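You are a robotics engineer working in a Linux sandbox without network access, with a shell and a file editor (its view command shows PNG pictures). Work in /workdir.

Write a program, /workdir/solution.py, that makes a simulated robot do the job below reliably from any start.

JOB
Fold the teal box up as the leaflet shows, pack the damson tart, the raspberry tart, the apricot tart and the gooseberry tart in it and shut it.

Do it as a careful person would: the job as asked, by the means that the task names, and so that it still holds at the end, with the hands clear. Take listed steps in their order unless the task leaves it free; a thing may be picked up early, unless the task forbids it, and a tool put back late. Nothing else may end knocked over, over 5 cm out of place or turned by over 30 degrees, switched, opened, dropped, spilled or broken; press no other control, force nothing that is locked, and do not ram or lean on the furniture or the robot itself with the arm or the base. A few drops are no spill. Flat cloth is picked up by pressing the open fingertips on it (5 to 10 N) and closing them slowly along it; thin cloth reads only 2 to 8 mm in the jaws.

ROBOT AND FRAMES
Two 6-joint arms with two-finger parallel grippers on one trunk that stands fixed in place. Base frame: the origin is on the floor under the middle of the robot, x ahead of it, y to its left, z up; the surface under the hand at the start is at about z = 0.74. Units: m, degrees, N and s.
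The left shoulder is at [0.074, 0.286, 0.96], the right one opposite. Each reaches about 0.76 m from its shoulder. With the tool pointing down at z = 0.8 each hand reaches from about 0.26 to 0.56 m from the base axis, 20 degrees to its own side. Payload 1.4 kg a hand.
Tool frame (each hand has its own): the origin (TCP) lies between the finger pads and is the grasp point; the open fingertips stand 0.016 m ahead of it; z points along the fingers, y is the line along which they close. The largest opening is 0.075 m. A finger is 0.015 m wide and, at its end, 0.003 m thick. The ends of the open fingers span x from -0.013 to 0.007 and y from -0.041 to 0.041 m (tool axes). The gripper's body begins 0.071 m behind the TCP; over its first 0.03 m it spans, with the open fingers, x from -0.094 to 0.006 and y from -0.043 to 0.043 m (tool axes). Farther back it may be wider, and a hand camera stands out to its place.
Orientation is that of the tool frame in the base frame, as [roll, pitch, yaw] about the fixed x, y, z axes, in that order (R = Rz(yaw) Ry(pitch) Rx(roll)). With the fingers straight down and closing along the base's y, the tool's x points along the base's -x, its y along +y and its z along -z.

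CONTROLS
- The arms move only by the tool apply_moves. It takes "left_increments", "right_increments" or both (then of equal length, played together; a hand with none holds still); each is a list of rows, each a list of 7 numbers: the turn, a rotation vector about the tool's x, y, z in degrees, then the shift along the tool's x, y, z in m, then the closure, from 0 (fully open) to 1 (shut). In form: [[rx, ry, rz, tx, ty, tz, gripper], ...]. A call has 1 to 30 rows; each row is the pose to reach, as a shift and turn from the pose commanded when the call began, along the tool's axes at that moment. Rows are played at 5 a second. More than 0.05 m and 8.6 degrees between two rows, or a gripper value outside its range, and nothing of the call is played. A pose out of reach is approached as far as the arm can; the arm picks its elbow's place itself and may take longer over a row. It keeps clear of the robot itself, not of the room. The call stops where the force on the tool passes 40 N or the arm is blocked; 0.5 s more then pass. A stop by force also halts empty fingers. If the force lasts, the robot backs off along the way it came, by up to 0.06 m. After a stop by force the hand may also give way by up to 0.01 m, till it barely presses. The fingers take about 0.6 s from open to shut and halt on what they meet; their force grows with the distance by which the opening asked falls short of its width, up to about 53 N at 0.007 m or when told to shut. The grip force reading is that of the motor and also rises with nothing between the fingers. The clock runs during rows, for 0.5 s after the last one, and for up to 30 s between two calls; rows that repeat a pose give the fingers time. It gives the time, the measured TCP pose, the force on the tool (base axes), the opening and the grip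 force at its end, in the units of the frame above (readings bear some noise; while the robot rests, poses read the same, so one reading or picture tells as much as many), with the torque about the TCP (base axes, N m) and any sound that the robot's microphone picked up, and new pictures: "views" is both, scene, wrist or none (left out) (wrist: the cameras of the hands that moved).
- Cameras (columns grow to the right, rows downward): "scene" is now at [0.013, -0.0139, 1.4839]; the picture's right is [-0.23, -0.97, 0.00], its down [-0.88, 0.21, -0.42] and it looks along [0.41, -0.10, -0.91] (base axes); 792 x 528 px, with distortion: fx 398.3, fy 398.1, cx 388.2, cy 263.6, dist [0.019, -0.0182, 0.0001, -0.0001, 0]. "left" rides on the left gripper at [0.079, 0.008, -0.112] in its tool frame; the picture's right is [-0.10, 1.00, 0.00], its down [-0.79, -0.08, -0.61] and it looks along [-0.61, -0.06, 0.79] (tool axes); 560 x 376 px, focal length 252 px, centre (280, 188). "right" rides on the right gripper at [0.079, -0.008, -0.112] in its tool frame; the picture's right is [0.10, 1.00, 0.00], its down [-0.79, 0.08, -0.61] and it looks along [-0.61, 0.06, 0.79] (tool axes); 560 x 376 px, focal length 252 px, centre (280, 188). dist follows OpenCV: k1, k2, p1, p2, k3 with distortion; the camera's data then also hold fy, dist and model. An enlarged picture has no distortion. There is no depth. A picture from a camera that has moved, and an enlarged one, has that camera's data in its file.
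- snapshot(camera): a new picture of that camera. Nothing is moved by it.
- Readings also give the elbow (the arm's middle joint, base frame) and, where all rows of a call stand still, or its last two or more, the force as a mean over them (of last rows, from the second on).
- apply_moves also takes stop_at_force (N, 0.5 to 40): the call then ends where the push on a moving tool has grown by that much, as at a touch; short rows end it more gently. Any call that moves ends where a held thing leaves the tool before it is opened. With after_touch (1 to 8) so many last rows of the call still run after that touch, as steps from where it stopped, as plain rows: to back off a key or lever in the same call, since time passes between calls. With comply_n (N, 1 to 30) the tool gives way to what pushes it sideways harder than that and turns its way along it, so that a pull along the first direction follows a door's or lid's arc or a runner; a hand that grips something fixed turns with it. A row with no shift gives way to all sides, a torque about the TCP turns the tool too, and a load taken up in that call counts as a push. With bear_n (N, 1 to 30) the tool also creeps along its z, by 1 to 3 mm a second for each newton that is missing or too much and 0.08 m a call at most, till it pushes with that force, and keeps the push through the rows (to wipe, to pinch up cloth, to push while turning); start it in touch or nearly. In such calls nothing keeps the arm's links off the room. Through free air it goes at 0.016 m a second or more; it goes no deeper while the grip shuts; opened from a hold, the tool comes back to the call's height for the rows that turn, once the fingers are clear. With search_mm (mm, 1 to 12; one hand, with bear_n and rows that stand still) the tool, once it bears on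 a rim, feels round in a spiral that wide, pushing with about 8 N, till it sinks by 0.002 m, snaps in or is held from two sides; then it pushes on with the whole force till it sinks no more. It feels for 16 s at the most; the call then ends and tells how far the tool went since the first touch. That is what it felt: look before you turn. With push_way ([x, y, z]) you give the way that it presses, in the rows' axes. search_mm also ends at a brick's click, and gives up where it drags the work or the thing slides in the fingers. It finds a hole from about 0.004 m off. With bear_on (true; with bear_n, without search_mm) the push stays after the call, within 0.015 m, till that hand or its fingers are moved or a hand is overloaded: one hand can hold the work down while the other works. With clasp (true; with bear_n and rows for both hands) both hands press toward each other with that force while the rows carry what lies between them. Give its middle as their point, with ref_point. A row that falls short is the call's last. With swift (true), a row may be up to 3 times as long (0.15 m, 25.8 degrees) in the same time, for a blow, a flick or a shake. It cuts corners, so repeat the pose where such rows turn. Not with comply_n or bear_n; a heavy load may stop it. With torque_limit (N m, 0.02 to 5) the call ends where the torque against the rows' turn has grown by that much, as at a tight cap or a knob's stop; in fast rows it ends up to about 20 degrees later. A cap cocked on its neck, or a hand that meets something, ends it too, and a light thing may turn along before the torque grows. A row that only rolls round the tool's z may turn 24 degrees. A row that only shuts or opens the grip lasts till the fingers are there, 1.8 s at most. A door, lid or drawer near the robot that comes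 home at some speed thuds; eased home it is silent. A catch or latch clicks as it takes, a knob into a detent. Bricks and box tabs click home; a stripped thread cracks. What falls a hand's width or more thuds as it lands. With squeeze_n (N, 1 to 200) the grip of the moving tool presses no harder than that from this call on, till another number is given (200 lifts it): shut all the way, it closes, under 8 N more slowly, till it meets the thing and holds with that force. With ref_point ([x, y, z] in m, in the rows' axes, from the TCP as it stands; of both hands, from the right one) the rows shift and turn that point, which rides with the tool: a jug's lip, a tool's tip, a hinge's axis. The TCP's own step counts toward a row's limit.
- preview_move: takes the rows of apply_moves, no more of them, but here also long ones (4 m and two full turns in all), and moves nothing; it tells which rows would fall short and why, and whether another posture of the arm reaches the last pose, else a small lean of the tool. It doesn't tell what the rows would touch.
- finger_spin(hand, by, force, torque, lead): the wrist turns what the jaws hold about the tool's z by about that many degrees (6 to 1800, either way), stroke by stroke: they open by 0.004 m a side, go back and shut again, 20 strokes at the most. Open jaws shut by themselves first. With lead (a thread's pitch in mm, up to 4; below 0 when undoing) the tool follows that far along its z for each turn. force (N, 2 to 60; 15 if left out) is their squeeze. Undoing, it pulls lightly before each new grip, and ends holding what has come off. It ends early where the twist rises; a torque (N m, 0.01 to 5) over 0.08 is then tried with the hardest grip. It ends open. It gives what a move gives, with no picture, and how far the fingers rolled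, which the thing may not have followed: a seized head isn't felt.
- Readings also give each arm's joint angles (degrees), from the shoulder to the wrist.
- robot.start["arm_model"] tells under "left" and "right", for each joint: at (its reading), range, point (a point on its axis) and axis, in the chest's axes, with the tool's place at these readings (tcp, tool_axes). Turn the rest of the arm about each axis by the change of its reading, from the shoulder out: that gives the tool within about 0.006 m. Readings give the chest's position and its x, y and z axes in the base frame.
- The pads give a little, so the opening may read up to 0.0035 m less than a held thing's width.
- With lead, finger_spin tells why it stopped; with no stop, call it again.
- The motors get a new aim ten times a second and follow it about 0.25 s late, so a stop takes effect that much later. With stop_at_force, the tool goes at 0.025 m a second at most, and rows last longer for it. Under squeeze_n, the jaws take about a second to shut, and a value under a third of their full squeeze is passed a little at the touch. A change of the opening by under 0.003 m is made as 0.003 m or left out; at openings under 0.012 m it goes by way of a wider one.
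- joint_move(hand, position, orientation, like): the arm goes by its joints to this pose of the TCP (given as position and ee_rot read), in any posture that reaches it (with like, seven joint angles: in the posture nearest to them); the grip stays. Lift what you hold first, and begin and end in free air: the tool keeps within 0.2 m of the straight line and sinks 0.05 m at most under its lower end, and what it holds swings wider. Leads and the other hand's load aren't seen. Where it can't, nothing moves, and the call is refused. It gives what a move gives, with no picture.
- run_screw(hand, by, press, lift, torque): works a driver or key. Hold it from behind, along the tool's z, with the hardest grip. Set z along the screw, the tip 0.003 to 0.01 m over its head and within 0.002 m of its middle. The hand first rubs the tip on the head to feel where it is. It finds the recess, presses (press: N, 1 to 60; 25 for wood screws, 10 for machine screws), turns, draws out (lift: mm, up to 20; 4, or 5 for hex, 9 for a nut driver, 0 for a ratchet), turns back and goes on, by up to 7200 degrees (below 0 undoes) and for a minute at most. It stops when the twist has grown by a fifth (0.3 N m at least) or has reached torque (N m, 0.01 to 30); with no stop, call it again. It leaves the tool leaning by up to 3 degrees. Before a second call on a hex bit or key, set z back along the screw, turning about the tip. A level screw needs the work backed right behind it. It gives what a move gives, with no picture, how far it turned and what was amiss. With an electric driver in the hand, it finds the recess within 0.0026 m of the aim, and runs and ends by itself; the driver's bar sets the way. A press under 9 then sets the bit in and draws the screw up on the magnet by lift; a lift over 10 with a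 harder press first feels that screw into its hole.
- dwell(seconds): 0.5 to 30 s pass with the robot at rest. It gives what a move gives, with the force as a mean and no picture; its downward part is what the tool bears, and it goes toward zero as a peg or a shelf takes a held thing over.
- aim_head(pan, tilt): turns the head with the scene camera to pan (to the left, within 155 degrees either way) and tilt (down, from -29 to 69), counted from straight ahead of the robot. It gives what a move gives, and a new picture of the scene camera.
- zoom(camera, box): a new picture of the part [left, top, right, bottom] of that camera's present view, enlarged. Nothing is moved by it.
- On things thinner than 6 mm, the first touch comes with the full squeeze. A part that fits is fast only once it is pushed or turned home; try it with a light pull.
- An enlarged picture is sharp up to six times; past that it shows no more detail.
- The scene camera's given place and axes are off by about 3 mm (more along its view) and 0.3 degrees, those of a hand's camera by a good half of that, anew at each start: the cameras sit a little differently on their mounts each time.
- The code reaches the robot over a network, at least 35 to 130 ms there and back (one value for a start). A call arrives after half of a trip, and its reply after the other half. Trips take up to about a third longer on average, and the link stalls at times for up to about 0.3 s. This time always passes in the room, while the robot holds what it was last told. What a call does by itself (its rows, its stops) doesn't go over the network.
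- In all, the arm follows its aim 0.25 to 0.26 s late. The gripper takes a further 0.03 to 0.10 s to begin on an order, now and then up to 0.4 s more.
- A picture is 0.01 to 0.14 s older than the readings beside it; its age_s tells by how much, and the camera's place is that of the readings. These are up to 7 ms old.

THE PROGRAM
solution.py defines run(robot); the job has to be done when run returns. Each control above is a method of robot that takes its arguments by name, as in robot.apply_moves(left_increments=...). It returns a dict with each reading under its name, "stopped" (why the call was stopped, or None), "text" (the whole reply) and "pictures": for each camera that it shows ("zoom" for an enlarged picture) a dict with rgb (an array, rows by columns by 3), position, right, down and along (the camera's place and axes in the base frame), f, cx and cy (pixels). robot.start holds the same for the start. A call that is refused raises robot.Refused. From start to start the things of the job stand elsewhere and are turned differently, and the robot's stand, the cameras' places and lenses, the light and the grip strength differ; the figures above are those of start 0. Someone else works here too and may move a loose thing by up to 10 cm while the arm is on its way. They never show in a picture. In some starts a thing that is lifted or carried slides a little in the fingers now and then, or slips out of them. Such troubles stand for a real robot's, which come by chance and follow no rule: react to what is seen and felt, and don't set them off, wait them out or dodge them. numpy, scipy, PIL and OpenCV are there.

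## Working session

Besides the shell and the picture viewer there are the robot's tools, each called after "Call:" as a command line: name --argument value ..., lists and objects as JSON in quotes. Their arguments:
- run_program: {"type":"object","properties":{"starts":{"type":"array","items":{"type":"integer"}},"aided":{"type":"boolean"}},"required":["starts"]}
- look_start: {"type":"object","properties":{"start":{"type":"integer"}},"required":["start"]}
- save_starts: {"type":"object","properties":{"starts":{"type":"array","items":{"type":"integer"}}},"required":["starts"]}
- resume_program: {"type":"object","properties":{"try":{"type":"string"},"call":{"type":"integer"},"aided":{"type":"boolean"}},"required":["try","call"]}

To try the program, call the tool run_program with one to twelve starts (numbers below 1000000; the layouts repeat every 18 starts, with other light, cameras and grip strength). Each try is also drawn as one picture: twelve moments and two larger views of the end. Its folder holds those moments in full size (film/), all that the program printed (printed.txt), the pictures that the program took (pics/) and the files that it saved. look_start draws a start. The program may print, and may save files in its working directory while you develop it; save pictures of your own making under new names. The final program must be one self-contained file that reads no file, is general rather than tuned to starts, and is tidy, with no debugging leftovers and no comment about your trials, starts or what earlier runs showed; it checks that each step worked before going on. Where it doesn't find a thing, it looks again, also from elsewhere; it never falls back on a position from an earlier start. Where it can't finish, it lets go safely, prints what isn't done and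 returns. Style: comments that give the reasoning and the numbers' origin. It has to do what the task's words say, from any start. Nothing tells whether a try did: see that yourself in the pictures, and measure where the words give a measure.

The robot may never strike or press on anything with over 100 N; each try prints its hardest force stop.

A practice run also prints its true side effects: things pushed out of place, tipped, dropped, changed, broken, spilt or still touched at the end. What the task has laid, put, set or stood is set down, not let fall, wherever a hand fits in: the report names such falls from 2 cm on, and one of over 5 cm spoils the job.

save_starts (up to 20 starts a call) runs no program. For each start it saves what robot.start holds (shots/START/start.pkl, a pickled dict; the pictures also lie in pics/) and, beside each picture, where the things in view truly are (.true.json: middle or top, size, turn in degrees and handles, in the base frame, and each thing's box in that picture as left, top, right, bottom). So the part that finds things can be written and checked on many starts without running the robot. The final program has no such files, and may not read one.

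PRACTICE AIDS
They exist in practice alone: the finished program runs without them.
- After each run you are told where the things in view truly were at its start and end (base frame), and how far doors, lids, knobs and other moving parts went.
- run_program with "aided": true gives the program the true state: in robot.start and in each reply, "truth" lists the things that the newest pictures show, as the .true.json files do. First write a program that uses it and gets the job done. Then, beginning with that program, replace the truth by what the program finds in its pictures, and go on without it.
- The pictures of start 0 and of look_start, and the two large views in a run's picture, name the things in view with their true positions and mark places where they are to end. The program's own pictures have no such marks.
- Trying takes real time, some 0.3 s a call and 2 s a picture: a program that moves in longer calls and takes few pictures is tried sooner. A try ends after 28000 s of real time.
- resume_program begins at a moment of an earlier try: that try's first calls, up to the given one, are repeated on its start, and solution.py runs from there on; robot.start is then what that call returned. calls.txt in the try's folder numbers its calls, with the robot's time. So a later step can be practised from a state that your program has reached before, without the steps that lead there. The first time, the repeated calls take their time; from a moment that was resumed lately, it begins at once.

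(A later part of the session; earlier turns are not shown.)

```bash
cd /workdir && sed -n '/^def border_score/,/^class TableMap/p;/^class View/,/^def fit_box/p' sight.py | head -170; grep -n "^def \|^class \|    def " sight.py
```

```text
class View:
    """An enlarged picture, which has no distortion, the true place of its camera, and the view that it is a part of."""

    def __init__(self, picture, frame):
        self.whole = None
        self.frame, self.f, self.centre = frame, picture["f"], vec(picture["cx"], picture["cy"]) - 0.5
        self.rgb = cv2.GaussianBlur(picture["rgb"].astype(np.float32), (0, 0), 0.7)
        red, green, blue = self.rgb.transpose(2, 0, 1)
        # The card's faces have 2 to 2.5 times as much green as red, and about as much blue as green.
        # Its cut edges and the wood are more red than green, and the robot is grey.
        self.greener = green - red
        self.teal = np.clip(((green - red) / (green + red + 8) - 0.08) / 0.16, 0, 1)
        self.teal[(blue > 1.25 * green) | (blue < 0.6 * green - 12)] = 0  # a face in the shade takes the wood's cast

    def project(self, points):
        local = self.frame.local(points)
        return local[..., :2] / np.maximum(local[..., 2:], 1) * self.f + self.centre

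    def at(self, image, points):
        """An image's values where a grid of points is seen; nan outside the picture."""
        pixels = self.project(points).astype(np.float32)
        return cv2.remap(image, pixels, None, cv2.INTER_LINEAR, borderValue=(np.nan,) * 4) if pixels.size else pixels[..., 0]

    def steps(self, image, points, normals, reach, fits):
        """How far along each normal, within reach, the image falls most steeply, and whether it does at all.

        fits(inner, outer) tells where the points to both sides of a step look as they should.
        """
        pixel = self.frame.local(points)[:, 2:] / self.f
        count = int(np.clip(np.median(reach / pixel), 1.5, 60) * 2)
        shifts = np.arange(-count - 5, count + 6) / 2 * pixel
        grid = points[:, None] + shifts[..., None] * normals[:, None]
        profile = np.nan_to_num(self.at(image, grid))
        fall = (profile[:, :-2] - profile[:, 2:])[:, 3:-3]
        before, peak, after = fall[:, :-2], fall[:, 1:-1], fall[:, 2:]
        good = fits(grid[:, :-10], grid[:, 10:]) & (peak >= before) & (peak >= after) & (peak > 2)
        rows, best = np.arange(len(points)), np.where(good, -np.abs(shifts[:, 5:-5]), -1e6).argmax(1)
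        before, peak, after = before[rows, best], peak[rows, best], after[rows, best]
        fine = np.clip((before - after) / (before - 2 * peak + after - 1e-6) / 4, -0.25, 0.25)
        return shifts[rows, best + 5] + fine * pixel[:, 0], good[rows, best], pixel[:, 0]


def across_sight(eye, points, tangents):
    normals = np.cross(points - eye, tangents)
    return normals / np.linalg.norm(normals, axis=1, keepdims=True)


def robust_step(slopes, offsets, noise, spread, drift):
    """The change that best explains the offsets, with no heed of outliers, and how sure of it one can be.

    The unknowns were expected within spread of a value from which they have come by drift already.
    """
    change = np.zeros(len(spread))
    for _ in range(6):
        weights = 1 / (noise ** 2 + (offsets - slopes @ change) ** 2)
        certainty = slopes.T @ (slopes * weights[:, None]) + np.diag(spread ** -2.0)
        change = np.linalg.solve(certainty, slopes.T @ (weights * offsets) - drift / spread ** 2)
    return change, certainty


# ---------------------------------------------------------------- the box in a picture

def make_chart():
    """The flat blank at four cells to the mm, each with its panel's number."""
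    chart = np.zeros((2200, 1120), np.uint8)
    for number, panel in enumerate(PANELS.values(), 1):
        cv2.fillPoly(chart, [np.int32((np.array(panel[3]) + (140, 200)) * 4)], number)
    return chart


def make_rims():
    """For each panel, points on the outlines of both its faces, and the outline's direction there."""
    rims = {}
    for name, (_, _, _, outline) in PANELS.items():
        corners, rows = np.array(outline, float), []
        for a, b in zip(corners, np.roll(corners, -1, 0)):
            count = int(np.linalg.norm(b - a) / 5)
            rows += [(*a + (b - a) * (i + 1) / (count + 1), z, *unit(b - a), 0)
                     for i in range(count) for z in (CARD / 2, -CARD / 2)]
        rims[name] = np.hsplit(np.array(rows), 2)
    return rims


CHART, RIMS = make_chart(), make_rims()


def shows_teal(eye, frames, points):
    """Whether the first thing in each line of sight is a face of the card, not a cut edge or the room."""
    nearest, teal = np.full(len(points), np.inf), np.zeros(len(points), bool)
    for number, frame in enumerate(frames.values(), 1):
        origin = frame.local(eye)
        rays = frame.local(points) - origin
        depths = (np.sign(origin[2]) * vec(1, 0, -1)[:, None] * CARD / 2 - origin[2]) / (rays[:, 2] + 1e-9)
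        columns, rows = (np.clip((origin[i] + depths * rays[:, i] + (140, 200)[i]) * 4, 0, CHART.shape[1 - i] - 1)
                         for i in (0, 1))
        cells = CHART[rows.astype(int), columns.astype(int)]
        met = cells == number
        depth = np.where(met, depths, np.inf).min(0)
        first = depth < nearest
        nearest[first], teal[first] = depth[first], cells[0, first] > 0
    return teal


def teal_borders(eye, box, angles, names=PANELS):
    """Where teal should end in a picture: points, normals away from the teal, and the panels that they are on."""
    frames = {name: box * frame for name, frame in panel_frames(angles).items()}
    points = np.vstack([frames[name](RIMS[name][0]) for name in names])
    normals = across_sight(eye, points, np.vstack([RIMS[name][1] @ frames[name].R.T for name in names]))
    owners = np.concatenate([[name] * len(RIMS[name][0]) for name in names])
    # A strip of teal that is narrower than 3.5 mm is lost in the blur.
    probes = points + vec(-3.5, -1.6, -0.5, 0.5, 1.6, 3.5)[:, None, None] * normals
    teal = shows_teal(eye, frames, probes.reshape(-1, 3)).reshape(6, -1)
    border = teal[:3].all(0) & ~teal[3:5].any(0) | teal[3:].all(0) & ~teal[1:3].any(0)
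    return points[border], (normals * np.where(teal[2], 1, -1)[:, None])[border], owners[border]


def border_score(view, box, angles):
def border_score(view, box, angles):
    """Of the borders that the box should show: the length of those that are there, and of those that are not."""
    """Of the borders that the box should show: the length of those that are there, and of those that are not."""
    points, normals, _ = teal_borders(view.frame.p, box, angles)
    points, normals, _ = teal_borders(view.frame.p, box, angles)
    near, wide = (one.at(one.teal, points[:, None] + vec(-1.5, 1.5)[:, None] * normals[:, None]) for one in (view, view.whole or view))
    near, wide = (one.at(one.teal, points[:, None] + vec(-1.5, 1.5)[:, None] * normals[:, None]) for one in (view, view.whole or view))
    teal = np.where(np.isnan(near), wide, near)
    teal = np.where(np.isnan(near), wide, near)
    there = np.maximum(teal[:, 0] - teal[:, 1], 0)
    there = np.maximum(teal[:, 0] - teal[:, 1], 0)
    # Points that crowd in the picture share the length.
    # Points that crowd in the picture share the length.
    marks = np.c_[view.project(points) * view.frame.local(box.p)[2] / view.f, 5 * normals]
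    marks = np.c_[view.project(points) * view.frame.local(box.p)[2] / view.f, 5 * normals]
    lengths = 16 / cKDTree(marks).query_ball_point(marks, 8, return_length=True)
    lengths = 16 / cKDTree(marks).query_ball_point(marks, 8, return_length=True)
    return np.nansum([lengths * there, lengths * (1 - there)], 1)
    return np.nansum([lengths * there, lengths * (1 - there)], 1)




def fit_box(view, box, angles, reaches, spread, loose=(), names=PANELS):
def fit_box(view, box, angles, reaches, spread, loose=(), names=PANELS):
    """Bring the borders of some panels onto those in the picture, looking ever less far for them.

    The box may shift and turn by spread (six values), and the loose panels may turn. Gives the
    box, the angles and the certainty of the six values.
    """
    angles, spread = dict(angles), np.append(spread, [3.0] * len(loose))
    drift, certainty = np.zeros(len(spread)), np.diag(spread ** -2.0)
    for reach in reaches:
        points, normals, owners = teal_borders(view.frame.p, box, angles, names)
        seen = np.isfinite(view.at(view.teal, points[:, None])[:, 0])
        if seen.sum() < 20:
            break
        offsets, found, pixel = view.steps(
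            view.greener, points[seen], normals[seen], reach,
            lambda inner, outer: (view.at(view.teal, inner) > 0.7) & (view.at(view.teal, outer) < 0.5))
        offsets += 0.4 * pixel  # the blur lets the brighter ground eat into the teal
        points, normals, owners = (values[seen][found] for values in (points, normals, owners))
        slopes, frames = [normals, np.radians(np.cross(points - box.p, normals))], panel_frames(angles)
        for name in loose:
            crease = box * frames[name] * crease_frame(name)
            moved = np.isin(owners, family(name))
            slopes.append(np.radians(np.cross(points - crease.p, normals) @ crease.R[:, 1:2]) * moved[:, None])
        change, certainty = robust_step(np.hstack(slopes), offsets[found], np.hypot(pixel[found] / 2, reach / 4), spread, drift)
        box, drift = Frame(box.p + change[:3], turn(change[3:6]) @ box.R), drift + change
        angles.update({name: angles[name] + by for name, by in zip(loose, change[6:])})
    return box, angles, certainty[:6, :6]


5:def given_frame(picture):
10:class View:
13:    def __init__(self, picture, frame):
24:    def project(self, points):
28:    def at(self, image, points):
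33:    def steps(self, image, points, normals, reach, fits):
52:def across_sight(eye, points, tangents):
57:def robust_step(slopes, offsets, noise, spread, drift):
72:def make_chart():
80:def make_rims():
96:def shows_teal(eye, frames, points):
113:def teal_borders(eye, box, angles, names=PANELS):
126:def border_score(view, box, angles):
138:def fit_box(view, box, angles, reaches, spread, loose=(), names=PANELS):
167:def blobs(mask, least):
173:def grown(mask, cells):
177:class TableMap:
182:    def __init__(self, view):
189:    def cells(self, points):
194:    def cover(self, box, angles):
201:    def teal_patch(self):
206:    def find_box(self, angles, near=None):
223:    def astray(self, box, angles, before):
228:    def survey(self, box, angles, extent=None):
251:def sight_box(view, box, angles, guesses):
258:    def worth(fit):
276:def tints(rgb):
282:def find_tart(view, name, middle, reach, cell, table):
293:    def like(colour):
298:    def means(image, inner, outer):
318:class Head:
321:    def __init__(self, rig):
324:    def aim(self, gaze):
329:    def view(self, points=None, margin=15):
345:    def level(self):
363:def make_finger_edges():
377:def camera_mount(pictures, given):
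393:def hand_shadow(view, mount, opening):
402:def sight_blank(view, box):
415:def difference(a, b):
420:def fit_arm(arm, shots, box):
440:        def misfits(error):
```

```bash
cd /workdir && ls && cat paths.py && cat exp.py
```

```text
collect.py
core.py
dev.py
exp.py
exp0.py
exp_lift.py
exp_pinch.py
grip_exp.py
keep
lib0.py
lib1.py
lift_exp.py
log.pkl
main.py
model.py
paths.py
pics
runs
shots
sight.py
solution.py
start0
steps.py
tools
vis.py


# ---------------------------------------------------------------- paths of the hands, in the box's frame

FRONT_PANELS = ("front", "top", "inner", "fearL", "fearR")
AMPLE = 8.0  # so much room, in mm or in degrees of a joint, is as good as more


class Plan:
    """A path that an arm can follow, in legs of some ways each."""

    def __init__(self, merit, arm, legs):
        self.merit, self.arm, self.legs = merit, arm, legs


class Paths:
    """The paths by which a hand could do one thing, each as (cost, legs), and the panels that it has to touch."""

    def __init__(self, hands, paths, angles, touched):
        self.hands, self.card, self.paths, tools = hands, card_points(angles, touched), [], []
        for cost, legs in paths:
            ways = sum(legs, [])
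            # The hand keeps the same room to the box wherever that lies.
            room = min(hand_gap(way.tool.local(way.box(self.card)), way.opening).min() for way in ways)
            if room > 0:
                self.paths.append((cost + max(5 - room, 0) / 2, len(tools), legs))
                tools += [way.tool for way in ways]
        self.tools = Frame([tool.p for tool in tools], np.array([tool.R for tool in tools]))

    def plans(self, rig, box, things, least, other=None):
        """The plans that have the least room, first those that best keep off the joints' stops and all else."""
        def room_for(arm, ways, room):
            for way in ways:
                if room >= least:
                    room = min(room, arm.margin(way), rig.clearance(arm, way.tool, way.opening, things, other),
                               cdist(arm.bulk_at(way.tool)[1], way.box(self.card)).min() - FOREARM_RADIUS)
            return room

        if not self.paths:
            return
        costs, starts, paths = zip(*self.paths)
        found, hopes = [], []
        for arm in (getattr(rig, hand) for hand in self.hands):
            margins = np.minimum.reduceat(arm.margin(Way(box * self.tools)), starts)
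            hopes += [(min(margin, AMPLE), cost - min(costs), arm, legs) for margin, cost, legs in zip(margins, costs, paths)]
        for room, cost, arm, legs in sorted((hope for hope in hopes if hope[0] >= least), key=lambda hope: hope[1] - hope[0]):
            while found and found[-1].merit >= room - cost:
                yield found.pop()
            legs = [[way.on(box) for way in leg] for leg in legs]
            # A path that has failed twice makes way for others.
            failures = sum(np.abs(difference(legs[1][0].tool, tool) / (25, 25, 25, 8, 8, 8)).max() < 1 for tool in rig.tried)
            cost += 2 * max(failures - 1, 0)
            if (room := room_for(arm, sum(legs, []), room)) >= least:
                found = sorted([Plan(room - cost, arm, legs)] + found, key=lambda plan: plan.merit)
        yield from found[::-1]


def hold(point, heading, flip, pitch=0.0):
    """A grip on the faces of the card, in the flat blank's axes: where the fingers end and which way they point.

    With pitch the hand leans toward its camera's side, in the card's plane.
    """
    z = vec(cos(heading), sin(heading), 0)
    return placed((*point, 0), axes(z, flip * cross(EZ, z)) @ turn(-pitch * EY), TIP)


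def leaning(lean, pitch, flip=1):
    """The fingers close along the box's y; the hand leans to the front by lean, and to its camera's side by pitch."""
    return turn(lean * EX) @ axes(-EZ, -flip * EX) @ turn(-pitch * EY)


def backed_off(way, distance):
    return Way(way.tool + -distance * way.tool.R[:, 2], way.opening, box=way.box)


def over_table(way):
    """Backed off until the fingers' corners are 2 mm over the table, on which a leaning finger would jam."""
    corners = way.tool([TIP + (x, side * (way.opening / 2 + 2.2), 0) for x in (-6, 6) for side in (1, -1)])
    return backed_off(way, max(2 - corners[:, 2].min(), 0) / max(-way.tool.R[2, 2], 0.3))


def places_on(name):
    """Where along its crease a panel may be taken, each with its cost."""
    middle, span = {"side": (0, 60), "wing": (228, 30), "flap": (0, 40)}[name[:4]]
    return (0, middle), (1, middle - span), (1, middle + span)


def pinching(name, angles):
    """Raise a panel that lies on the table, far enough for a finger to get under it.

    One finger presses on the card inside the crease, the other squeezes the panel's edge, and the hand
    rolls about the first. The forces stay within the hand, so neither the light blank nor the soft arm
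    has to take them. The edge creeps off the fingertip within seconds, so it is one quick stroke.
    """
    inset, end, length, parent = 13, 43, reach_of(name), PANELS[name][0]
    first = -atan2(CARD + 0.3, inset + length)  # rolled back at first, so that the outer finger reaches the table
    press, push = 29, 6  # at a friction of 0.6 the inner finger then bears a squeeze of 17 N

    def chord(angle):
        """From the inner fingertip to the lower corner of the edge: how far out and how far up."""
        return inset + length * cos(angle) + CARD / 2 * sin(angle), length * sin(angle) - CARD / 2 * (1 + cos(angle))

    out, up = chord(max(angles[name], 0))
    on_pad = max(up * cos(first) - out * sin(first), 0)
    stroke = []
    for out, up in map(chord, np.linspace(max(angles[name], 0), end, 9)):
        width = np.sqrt(out ** 2 + up ** 2 - on_pad ** 2)
        stroke.append((atan2(up, out) - atan2(on_pad, width), width))
    (_, width), (last, narrow) = stroke[0], stroke[-1]
    wide = min(width + 12, FULL_OPENING)

    def path(along, finger):
        crease = panel_frame(parent, angles) * crease_frame(name, along)

        def way(roll, width, opening, press=0.0, push=0.0, lift=0.0):
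            at = fingertip(finger, width)
            R = turn(roll * EY) @ axes(-EZ, finger * EY)
            return Way(crease * placed((inset, 0, CARD / 2 + lift), R, at), opening, crease.R @ vec(push, 0, -press), at)

        spread = first * width / wide, wide, wide
        return ([way(*spread, lift=12)], [way(*spread, lift=-1), way(*spread, press)],
                [way(first, width, width - 2, press, push)], [way(roll, w, w, press, push) for roll, w in stroke[1:]],
                [way(last, narrow + 14, narrow + 14, 8)],
                [way(last, narrow + 14, narrow + 14, lift=-1), way(last / 2, narrow + 14, narrow + 14, lift=45)])

    return Paths(("left",), [(cost, path(along, finger)) for cost, along in places_on(name) for finger in (1, -1)],
                 angles, family(name) + [parent])


def edge_grips(name, angles):
    """Grips (cost, hold, angle) over a panel's outer edge. The panel comes to that angle as the fingers close."""
    start, length, grips = angles[name], reach_of(name), []
    aloft = PANELS[name][0] == "lid"
    choice = (0, 10, 20) if name == "flap" else (25, 40, 55, 62, 70, 80) if aloft else (55, 62, 70, 80)
    for angle in sorted({max(start, angle) for angle in choice}):
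        if angle - start > 56:  # with a friction of 0.6 the fingers would squeeze the panel out
            continue
        depth = 20 if aloft else min(25, (length * sin(start) - 3) / sin(angle))
        for cost, along in places_on(name):
            crease = crease_frame(name, along)
            grips += [(cost + (angle - start) / 12 + abs(pitch) / 12,
                       hold(crease((depth - length, 0, 0))[:2], crease.yaw, flip, pitch), angle)
                      for flip in (1, -1) for pitch in ((-35, -20, 0, 20, 35) if aloft else (0, 25))]
    return grips


def ear_grips(name, angles):
    """Grips on an ear from above. The fingers widen to one side, and have to stay clear of the side wall."""
    across, along, grips = (1 if name[-1] == "R" else -1), (1 if name[0] == "b" else -1), []
    for flip in (1, -1):
        outward = hold((0, 0), 90 + 90 * across, flip).R[1, 0] * along < 0
        point = (across * (SIDE_EDGE - 24), along * (EAR_CREASE + (28 if outward else 42)))
        grips += [((not outward) + pitch / 8, hold(point, 90 + 90 * across, flip, pitch), angles[name])
                  for pitch in ((0, 15) if outward else (0,))]
    return grips


def handling(name, angles, grip, angle, out, back):
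    """Take a panel by its faces, bring it through two legs of (its angle, the box's pose, press) and let it go."""
    def panel(angle):
        return panel_frame(name, {**angles, name: angle})

    def way(angle, box=Frame(), press=0.0):
        return Way(box * panel(angle) * grip, 0, -press * EZ, box=box)

    # The panel lies aslant between the open fingers, its edge on the outer pad.
    crease = crease_frame(name)
    edge = crease((-reach_of(name), crease.local(grip(TIP))[1], 0))
    depth = min(np.linalg.norm(edge - grip(TIP)), 30)
    opening = depth * abs(np.tan(np.radians(angle - angles[name]))) + 24
    shift = panel(angles[name])(edge) - panel(angle)(edge) + panel(angle).R[:, 2] * (opening / 2 - 12)
    around, last = Way(way(angle).tool + shift, opening), way(*back[-1])
    return ([backed_off(around, depth + 15)], [over_table(Way(around.tool, opening - less)) for less in (0, 18)],
            [way(*point) for point in out], [way(*point) for point in back],
            [backed_off(Way(last.tool, 42, box=last.box), depth + 15)])


def bending(name, angles, press=5.0):
    """Turn a panel about its crease, while the table keeps the rest from turning.

    It springs back by four tenths, so it goes as far as its neighbours allow. A lid that stands up is laid on
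    the table meanwhile, by rocking the box.
    """
    # A side that lies low gives too short a grip for the whole way, so it is first brought half up.
    # The flap is left at 70 degrees: its spring against the front wall is what holds the lid shut.
    end = {"side": 134 if angles[name] > 28 else 90, "fear": 150, "bear": 150, "wing": 148, "flap": 122}[name[:4]]
    rest = max(angles[name], KEPT * end)
    rock = angles["back"] + angles["lid"] if PANELS[name][0] == "lid" else 0

    def path(grip, angle):
        upright, first = max(angle, 80), 0 if rock else press / 2
        out = [(angle, Frame(), first), (upright, Frame(), first)]
        out += [(upright, rocked(t * rock), t * press / 3) for t in (0.25, 0.5, 0.75, 1) if rock]
        out += [(a, rocked(rock), press) for a in np.linspace(upright, end, 7)[1:]]
        back = [(a, rocked(rock)) for a in np.linspace(end, rest, 5)[1:]] + [(rest, rocked(t * rock)) for t in (0.67, 0.33, 0) if rock]
        return handling(name, angles, grip, angle, out, back)

    grips = ear_grips(name, angles) if "ear" in name else edge_grips(name, angles)
    return Paths(("left",), [(cost, path(grip, angle)) for cost, grip, angle in grips], angles, family(name))


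def by_the_front(angles, hands, height, out, back):
    """Grip the double wall from above, down to a height, and bring the box through two legs of (pose, press)."""
    def path(grip):
        def leg(points):
            return [Way(box * grip, 0, -press * EZ, box=box) for box, press in points]

        last = back[-1][0]
        return [Way(grip + 45 * EZ, 36)], [Way(grip, 36)], leg(out), leg(back), [Way(last * grip + 45 * EZ, 36, box=last)]

    return Paths(hands, [(abs(along) / 20 + abs(pitch) / 12, path(placed((along, 3.3 - END_CREASE, height), leaning(0, pitch, flip), TIP)))
                         for along in (-30, 0, 30) for flip in (1, -1) for pitch in (-30, -15, 0, 15, 30, 45)], angles, FRONT_PANELS)


def hauling(angles, poses):
    """Slide the box through some poses by its double wall."""
    return by_the_front(angles, ("left", "right"), TART_HEIGHT + 11, [(box, 0) for box in poses], [(poses[-1], 0)])


def carrying(angles, poses):
    """Slide the box through some poses by the side that stands higher."""
    name = "sideR" if angles["sideR"] > angles["sideL"] + 20 else "sideL"

    def path(grip, angle):
        press = (angle - angles[name]) / 20  # against the crease's spring
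        return handling(name, angles, grip, angle, [(angle, box, press) for box in poses], [(angle, poses[-1], press)])

    return Paths(("left",), [(cost, path(grip, angle)) for cost, grip, angle in edge_grips(name, angles)], angles, family(name))


def dragging(angles, poses):
    """Slide the blank under the shut fingertips, which hold on it better than it does on the table."""
    def path(x, heading, pitch):
        corner = lowest_corner(pitch)

        def way(box, lift, press=0.0, push=0.0):
            force = push * unit(poses[-1].p + 1e-6) - press * EZ
            return Way(box * placed((x, 30, CARD + lift), turn(heading * EZ) @ leaning(0, pitch), corner), 0, force, corner, box)

        return [way(poses[0], 25)], [way(box, 0, 8, min(i, 3)) for i, box in enumerate(poses)], [way(poses[-1], 25)]

    return Paths(("left", "right"), [(pitch / 12 - x / 40, path(x, heading, pitch)) for x in (0, -55)
                                     for heading in (-45, 0, 45) for pitch in (0, 15, 30)], angles, ["base", "back"])


def tipping(angles):
    """Stand the tray on the back wall and set it down again: the table does the bending, and the lid comes up."""
    rocks = np.linspace(0, 82, 13)
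    return by_the_front(angles, ("left",), 17, [(rocked(a), 1 + a / 12) for a in rocks],
                        [(rocked(a), max(a - 35, 0) / 6) for a in rocks[-2::-1]])


def holding(angles):
    """Grip a side near its back end, and tip the blank about its far end if a finger doesn't fit under the near one."""
    tipped = rocked(0 if angles["front"] > 25 else 6.5, FLAP_EDGE)

    def path(name, flip, pitch):
        crease = crease_frame(name, 60)
        grip = hold(crease((25 - WALL, 0, 0))[:2], crease.yaw, flip * crease.R[0, 0], flip * pitch)
        at, upright = panel_frame(name, angles) * grip, panel_frame(name, {name: 90}) * grip
        return [Way(at + 45 * EZ, 30)], [Way(at, 30)], [Way(tipped * upright, 0, box=tipped)], [Way(upright, 0, -5 * EZ)]

    # The hand leans to the back, out of the other one's way. It had best take the near side, unless the far one sags.
    best = "sideR" if angles["sideR"] < angles["sideL"] - 7 else "sideL"
    return Paths(("left",), [(cost + 2 * (name != best), path(name, flip, pitch)) for name in ("sideL", "sideR")
                             for cost, flip, pitch in ((0, 1, 35), (0, -1, 20), (1, 1, 20), (1, -1, 5))], angles, ["sideL", "sideR"])


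def rolling(angles):
    """Lift the front wall against the ears, wipe the inner wall over them, squeeze it to the front wall and stroke it down.

    The front wall has to stand upright before the inner wall meets the ears, or it drags them along. The wipe keeps
    37 mm from the creases: nearer, it jams on the ears; past the wall's edge, it bends only one crease of the two,
    and the tabs stay too high. The points are the inner fingertip's y and z, the lean, the opening, the push and the press.
    """
    curl = angles["top"] + angles["inner"]

    def path(x, pitch):
        def way(y, z, lean, opening, push=0.0, press=0.0):
            at = fingertip(1, opening)
            return Way(placed((x, y, z), leaning(lean, pitch), at), opening, (0, push, -press), at)

        low = 6 + 6 * sin(pitch)  # the fingertip's lowest corner is then 3 mm over the base
        wipe = [(-55, 69, 35, 45, 4, 4), (-46, 50, 17, 45, 3, 5), (-49, low + 29, 0, 42, 1, 5), (-55, low + 18, 0, 35, 0, 4),
                (-63, low + 9, 0, 26, -0.5, 3)]
        if angles["front"] > 80:
            hover, down, roll = (-63, 80, 0, 40), [(-63, 30, 0, 40)], wipe[-1:]
        elif curl > 45 and angles["front"] > 25:  # a wall that has sprung back is stood up by the outer finger
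            hover, down = (-155, 100, 40, 75), [(-155, 60, 40, 75)]
            roll = [(-93, 70, 40, 75), (-72, 72, 40, 66, 1), (-58, 72, 40, 52, 3)] + wipe
        else:
            if curl > 30:  # an upper crease has given way before the lowest one, so the finger has to get under the wall itself
                under, lift = (-124, 14, 40, 0, 2), [(-119, 26, 40, 0, 2, -3), (-111, 36, 40, 0, 3, -2), (-98, 44, 40, 0, 4, -1)]
            else:
                under, lift = (-164, 16, 40, 0), [(-162, 42, 40, 0, 0, -1), (-146, 56, 40, 0, 1.5, -1), (-122, 62, 40, 0, 2.5, -1)]
            hover, down = (-205, 48, 40, 0), [(-200, 18, 40, 0), under]
            roll = lift + [(-90, 80, 35, 45, 3), (-70, 79, 35, 45, 4, 2)] + wipe
        # The tabs would jam on the base short of their slots. The hand leans out, so that its pad lifts the inner wall.
        rock = [way(-82, low - 2 + lean / 4, lean, 0) for lean in (0, 0, 7, 7, 7, 0)]
        # The jaws leave wide open and go high, so that they miss a wall that springs up again.
        away = [way(-46, z, 0, FULL_OPENING) for z in (low + 3, low + 3, 100)]
        return ([way(*hover)], [way(*point) for point in down], [way(*point) for point in roll],
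                [way(-63, 5, 0, 26, 0, 1), way(-74, 5, 0, 14)], rock, [way(-76, low + 11, 0, 15), way(-83, low + 2, 0, 0)], away)

    return Paths(("right",), [(pitch / 10 - x / 15, path(x, pitch)) for x in (0, -20) for pitch in (0, 15, 25, 35, 42)],
                 angles, FRONT_PANELS + ("base",))


def pressing(angles, force, hand, y=3.5 - END_CREASE):
    """The shut fingertips bear on the top of the double wall, lying across it so as not to miss it, or on the lid.

    They touch before they press: the aim for a force lies to the side, too, where the hand leans.
    """
    def path(x, lean, pitch, quarter):
        corner = lowest_corner(-lean * quarter)

        def way(z, press=0.0):
            return Way(placed((x, y - lean / 35, z), leaning(lean, pitch) @ turn(quarter * EZ), corner), 0, -press * EZ, corner)

        return [way(80)], [way(56), way(49), way(49), way(51, force)]

    # The right hand leans to the front, out of the left one's way.
    places = itertools.product((0, -45, 45), (25, 35, 43)) if hand == "right" else [(0, 0)]
    return Paths((hand,), [(lean / 8 + abs(x) / 90 + pitch / 15, path(x, lean, pitch, quarter)) for x, lean in places
                           for pitch in (0, 15, 30) for quarter in (-90, 90)], angles, (*FRONT_PANELS, *family("lid")))


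# The hands close in on the flap and the back wall, go down with the lid, and ease off once the flap is in.
# Each entry is the lid's angle, how far the hands have closed in, and the share of their push.
TUCK = ([(68, t, t) for t in np.linspace(0, 1, 6)] + [(lid, 1, 1) for lid in np.arange(68, 83, 1.25)]
        + [(83 + 4 * t, 1, 1 - t) for t in (0.2, 0.4, 0.6, 0.8, 1, 1)])


def flap_push(angles):
    """What it takes to hold the flap at 110 degrees; the edge clears the wall from 96 on."""
    return 0.075 * (110 - min(angles["flap"], 70))


def tucking(angles):
    """The fingers straddle the double wall, so that the box stays while the lid comes over. Then they push the flap in.

    The flap would else land on the wall. They hold it just past the upright, and go down with it.
    """
    def path(lean, pitch):
        R = leaning(lean, pitch)

        def astride(z, opening):
            return Way(placed((0, 5.5 - END_CREASE, z), R, TIP), opening)

        def on_flap(lid, near, share):
            flap = panel_frame("flap", {"back": 90, "lid": lid, "flap": 186 - lid})
            lever = min(30, flap((0, FLAP_CREASE, 0))[2] - WALL - 8)
            point = flap((0, FLAP_CREASE + lever, -CARD / 2)) + (1 - near) * vec(0, -28, 8)
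            return Way(placed(point, R, TIP + 2.2 * EY), 0, share * flap_push(angles) * EY)

        return ([astride(80, 42)], [astride(38, 42), astride(38, 42), astride(38, 21)],
                [backed_off(astride(38, 24), 45), on_flap(TUCK[0][0], -0.6, 0)],
                [on_flap(*entry) for entry in TUCK], [backed_off(on_flap(*TUCK[-1]), 40)])

    return Paths(("right",), [(abs(lean - 38) / 5 + pitch / 12, path(lean, pitch)) for lean in (33, 38, 45) for pitch in (0, 15, 30)],
                 angles, FRONT_PANELS)


def closing(angles):
    """A finger pushes the lid over from behind. The back wall's crease is the softer, so that wall comes up first.

    Then the hand opens, and its other finger stands behind that wall: the table alone wouldn't bear the push on the flap.
    """
    first = angles["back"], angles["lid"]

    def path(flip, pitch):
        def way(back, lid, along, lean, up=0.0, off=0.0, press=0.0, push=0.0):
            at = lowest_corner(pitch * (not up)) + (0, -flip * (2.2 + up / 6), -up)
            lid = panel_frame("lid", {"back": max(back, first[0]), "lid": max(lid, first[1])})
            return Way(placed(lid((0, LID_CREASE + along, -CARD / 2 - off)), leaning(-lean, pitch, flip), at), 0, (0, -push, -press), at)

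        def spanning(lid, near=0.0, share=0.0, press=3.5, off=0.0, height=36.0):
            at = lowest_corner(pitch) - flip * FULL_OPENING / 2 * EY
            point = panel_frame("lid", {"back": 90, "lid": lid})((0, LID_CREASE + 44 + lid / 5 + 13 * near, -CARD / 2))
            lean = np.degrees(np.arcsin((point[2] - height) / FULL_OPENING))
            force = 0, -max(share * flap_push(angles), press * cos(lid)), -press
            return Way(placed(point + off * EZ, leaning(-lean, pitch, flip), at), FULL_OPENING, force, at)

        if sum(first) < 60:  # a low lid is lifted on the finger's back
            up = [way(*first, 195, 50, 20, 10), way(*first, 166, 50, 20), way(55, 3, 164, 50, 20), way(75, 6, 164, 45, 20),
                  way(88, 8, 140, 38), way(90, 18, 130, 25), way(90, 32, 115, 12), way(90, 45, 98, 5), way(90, 54, 85, 3)]
        else:  # one that has been bent before is pushed near its crease, or the wings would come down on the ears
            up = [way(*first, 42, 42, off=20), way(*first, 42, 42), way(70, 45, 42, 30, push=1), way(90, 54, 45, 3, push=2)]
        return (up[:1], up[1:] + [spanning(58, height=64)], [spanning(*entry) for entry in TUCK], [spanning(90, press=7.5)],
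                [spanning(90, press=0, off=off) for off in (6, 50)])

    return Paths(("left",), [(abs(pitch) / 12, path(flip, pitch)) for flip in (1, -1) for pitch in (0, 15, 30, -15)],
                 angles, family("back"))


def tart_grip(place, heading, pitch):
    """The pads are on the tart's middle, and the fingers' lowest corner is 4 mm over its underside."""
    return placed(place + (4 + 7 * cos(pitch) + 6 * sin(pitch)) * EZ, turn(heading * EZ) @ leaning(0, pitch), (0, 0, 9))


class Packing:
    """The paths by which some tarts, given by their places, could be carried into the box one after the other."""

    NARROW = TART_WIDTH + 10  # the opening between the walls and the other tarts

    def __init__(self, tarts, packed, angles):
        self.tarts, self.card = tarts, np.vstack([card_points(angles)] + [TART_SKIN + place for place in packed])
        self.spots = [spot for spot in SPOTS if all(np.linalg.norm(spot - place) > TART_WIDTH + 2 for place in packed)]

    def plans(self, rig, box, things, least):
        """The plan for the first tart, if all have one. The spots that are hardest to reach are filled first."""
        card, spots, plans = box(self.card), [tuple(box(spot)) for spot in self.spots], []

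        def around(place):
            return np.vstack([card, things[(things[:, 2] > place[2] + 2) & (np.hypot(*(things - place)[:, :2].T) > 30)]])

        @functools.cache
        def grip(arm, pitch, place):
            """The best (room, heading, opening) at a place."""
            points, found = around(place), []
            opening = self.NARROW if np.abs(box.local(place)).max() < END_CREASE else FULL_OPENING
            for heading in sorted(range(-120, 121, 15), key=abs):
                tools, room = [tart_grip(place + rise * EZ, heading - 15 * arm.side, pitch) for rise in (0, 20, 45, 65)], AMPLE
                for tool in tools[::-1]:
                    if room >= least:
                        room = min(room, arm.margin(Way(tool)))
                        room = min(room, rig.clearance(arm, tool, opening, points) + 2) if room >= least else room
                if room >= least:
                    found.append((room - abs(heading) / 60, heading - 15 * arm.side, opening))
                if found and max(found)[0] > AMPLE - abs(heading) / 60 - 1:
                    break
            return max(found, default=None)

        def carry(arm, pitch, start, spot):
            (_, first, opening), (_, last, _) = grip(arm, pitch, tuple(start)), grip(arm, pitch, spot)

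            def way(place, t, opening=None):
                return Way(tart_grip(place, first + t * (last - first), pitch), opening)

            # No higher than the other tarts and the walls ask for, so that a slip would be a short fall.
            low, high, points = [], [], around(start)
            for t in np.linspace(0, 1, int(np.linalg.norm(spot - start) / 24) + 2):
                place = start + t * (spot - start)
                if np.abs(box.local(place)[:2]).max() < END_CREASE + TART_WIDTH / 2 + 34:
                    high.append(way(vec(*place[:2], TABLE + WALL + 12), t))
                else:
                    low.append(way(vec(*place[:2], TABLE + BOARD + TART_HEIGHT + 10), t))
            if all(arm.margin(way) > least / 2 and rig.clearance(arm, way.tool, TART_WIDTH, points) > least for way in low + high):
                # The pose over the spot is repeated, or the arm would cut that corner.
                return ([way(start + 45 * EZ, 0, opening)], [way(start, 0)], low, high + high[-1:],
                        [way(spot - EZ / 2, 1)], [way(spot + 65 * EZ, 1, self.NARROW)])

        for start in self.tarts:
            options = []
            for arm, pitch in itertools.product((rig.right, rig.left), (0, 12, 24, 36, 44)):
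                pick = grip(arm, pitch, tuple(start))
                for spot in spots if pick else ():
                    if put := grip(arm, pitch, spot):
                        merit = min(pick[0], put[0]) - pitch / 8
                        options.append((merit + np.linalg.norm(spot - arm.foot((60, 300 * arm.side, TABLE))) / 8, merit, arm, pitch, spot))
            for _, merit, arm, pitch, spot in sorted(options, key=lambda option: -option[0]):
                if legs := carry(arm, pitch, start, spot):
                    plans.append(Plan(merit, arm, legs))
                    spots.remove(spot)
                    break
            else:
                return
        yield Plan(min(plan.merit for plan in plans), plans[0].arm, plans[0].legs)
def main(job):
    job.look()
    move = job.rig.move
    def m(arm, ways, *a, **k):
        s = move(arm, ways, *a, **k)
        if sys._getframe(1).f_code.co_name in ('reach', 'roll_front') and arm is job.right:
            job.rig.zoom('scene', (200, 120), (520, 400)); T = truth(job)[1]; w = arm.way; at = job.box.local(arm.tool(w.at)); e = at - job.box.local(w.tool(w.at))
            print('  ', at[1:].round(), e[1:].round(), 'o%.0f' % arm.opening, *['%.0f' % T[k] for k in FRONT_PANELS], 'c', job.rig.clicks)
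        return s
    job.rig.move = m
    for _ in range(2):
        job.attempt('roll', job.roll_front); job.look()
        if job.angles['front'] > 80: break
```

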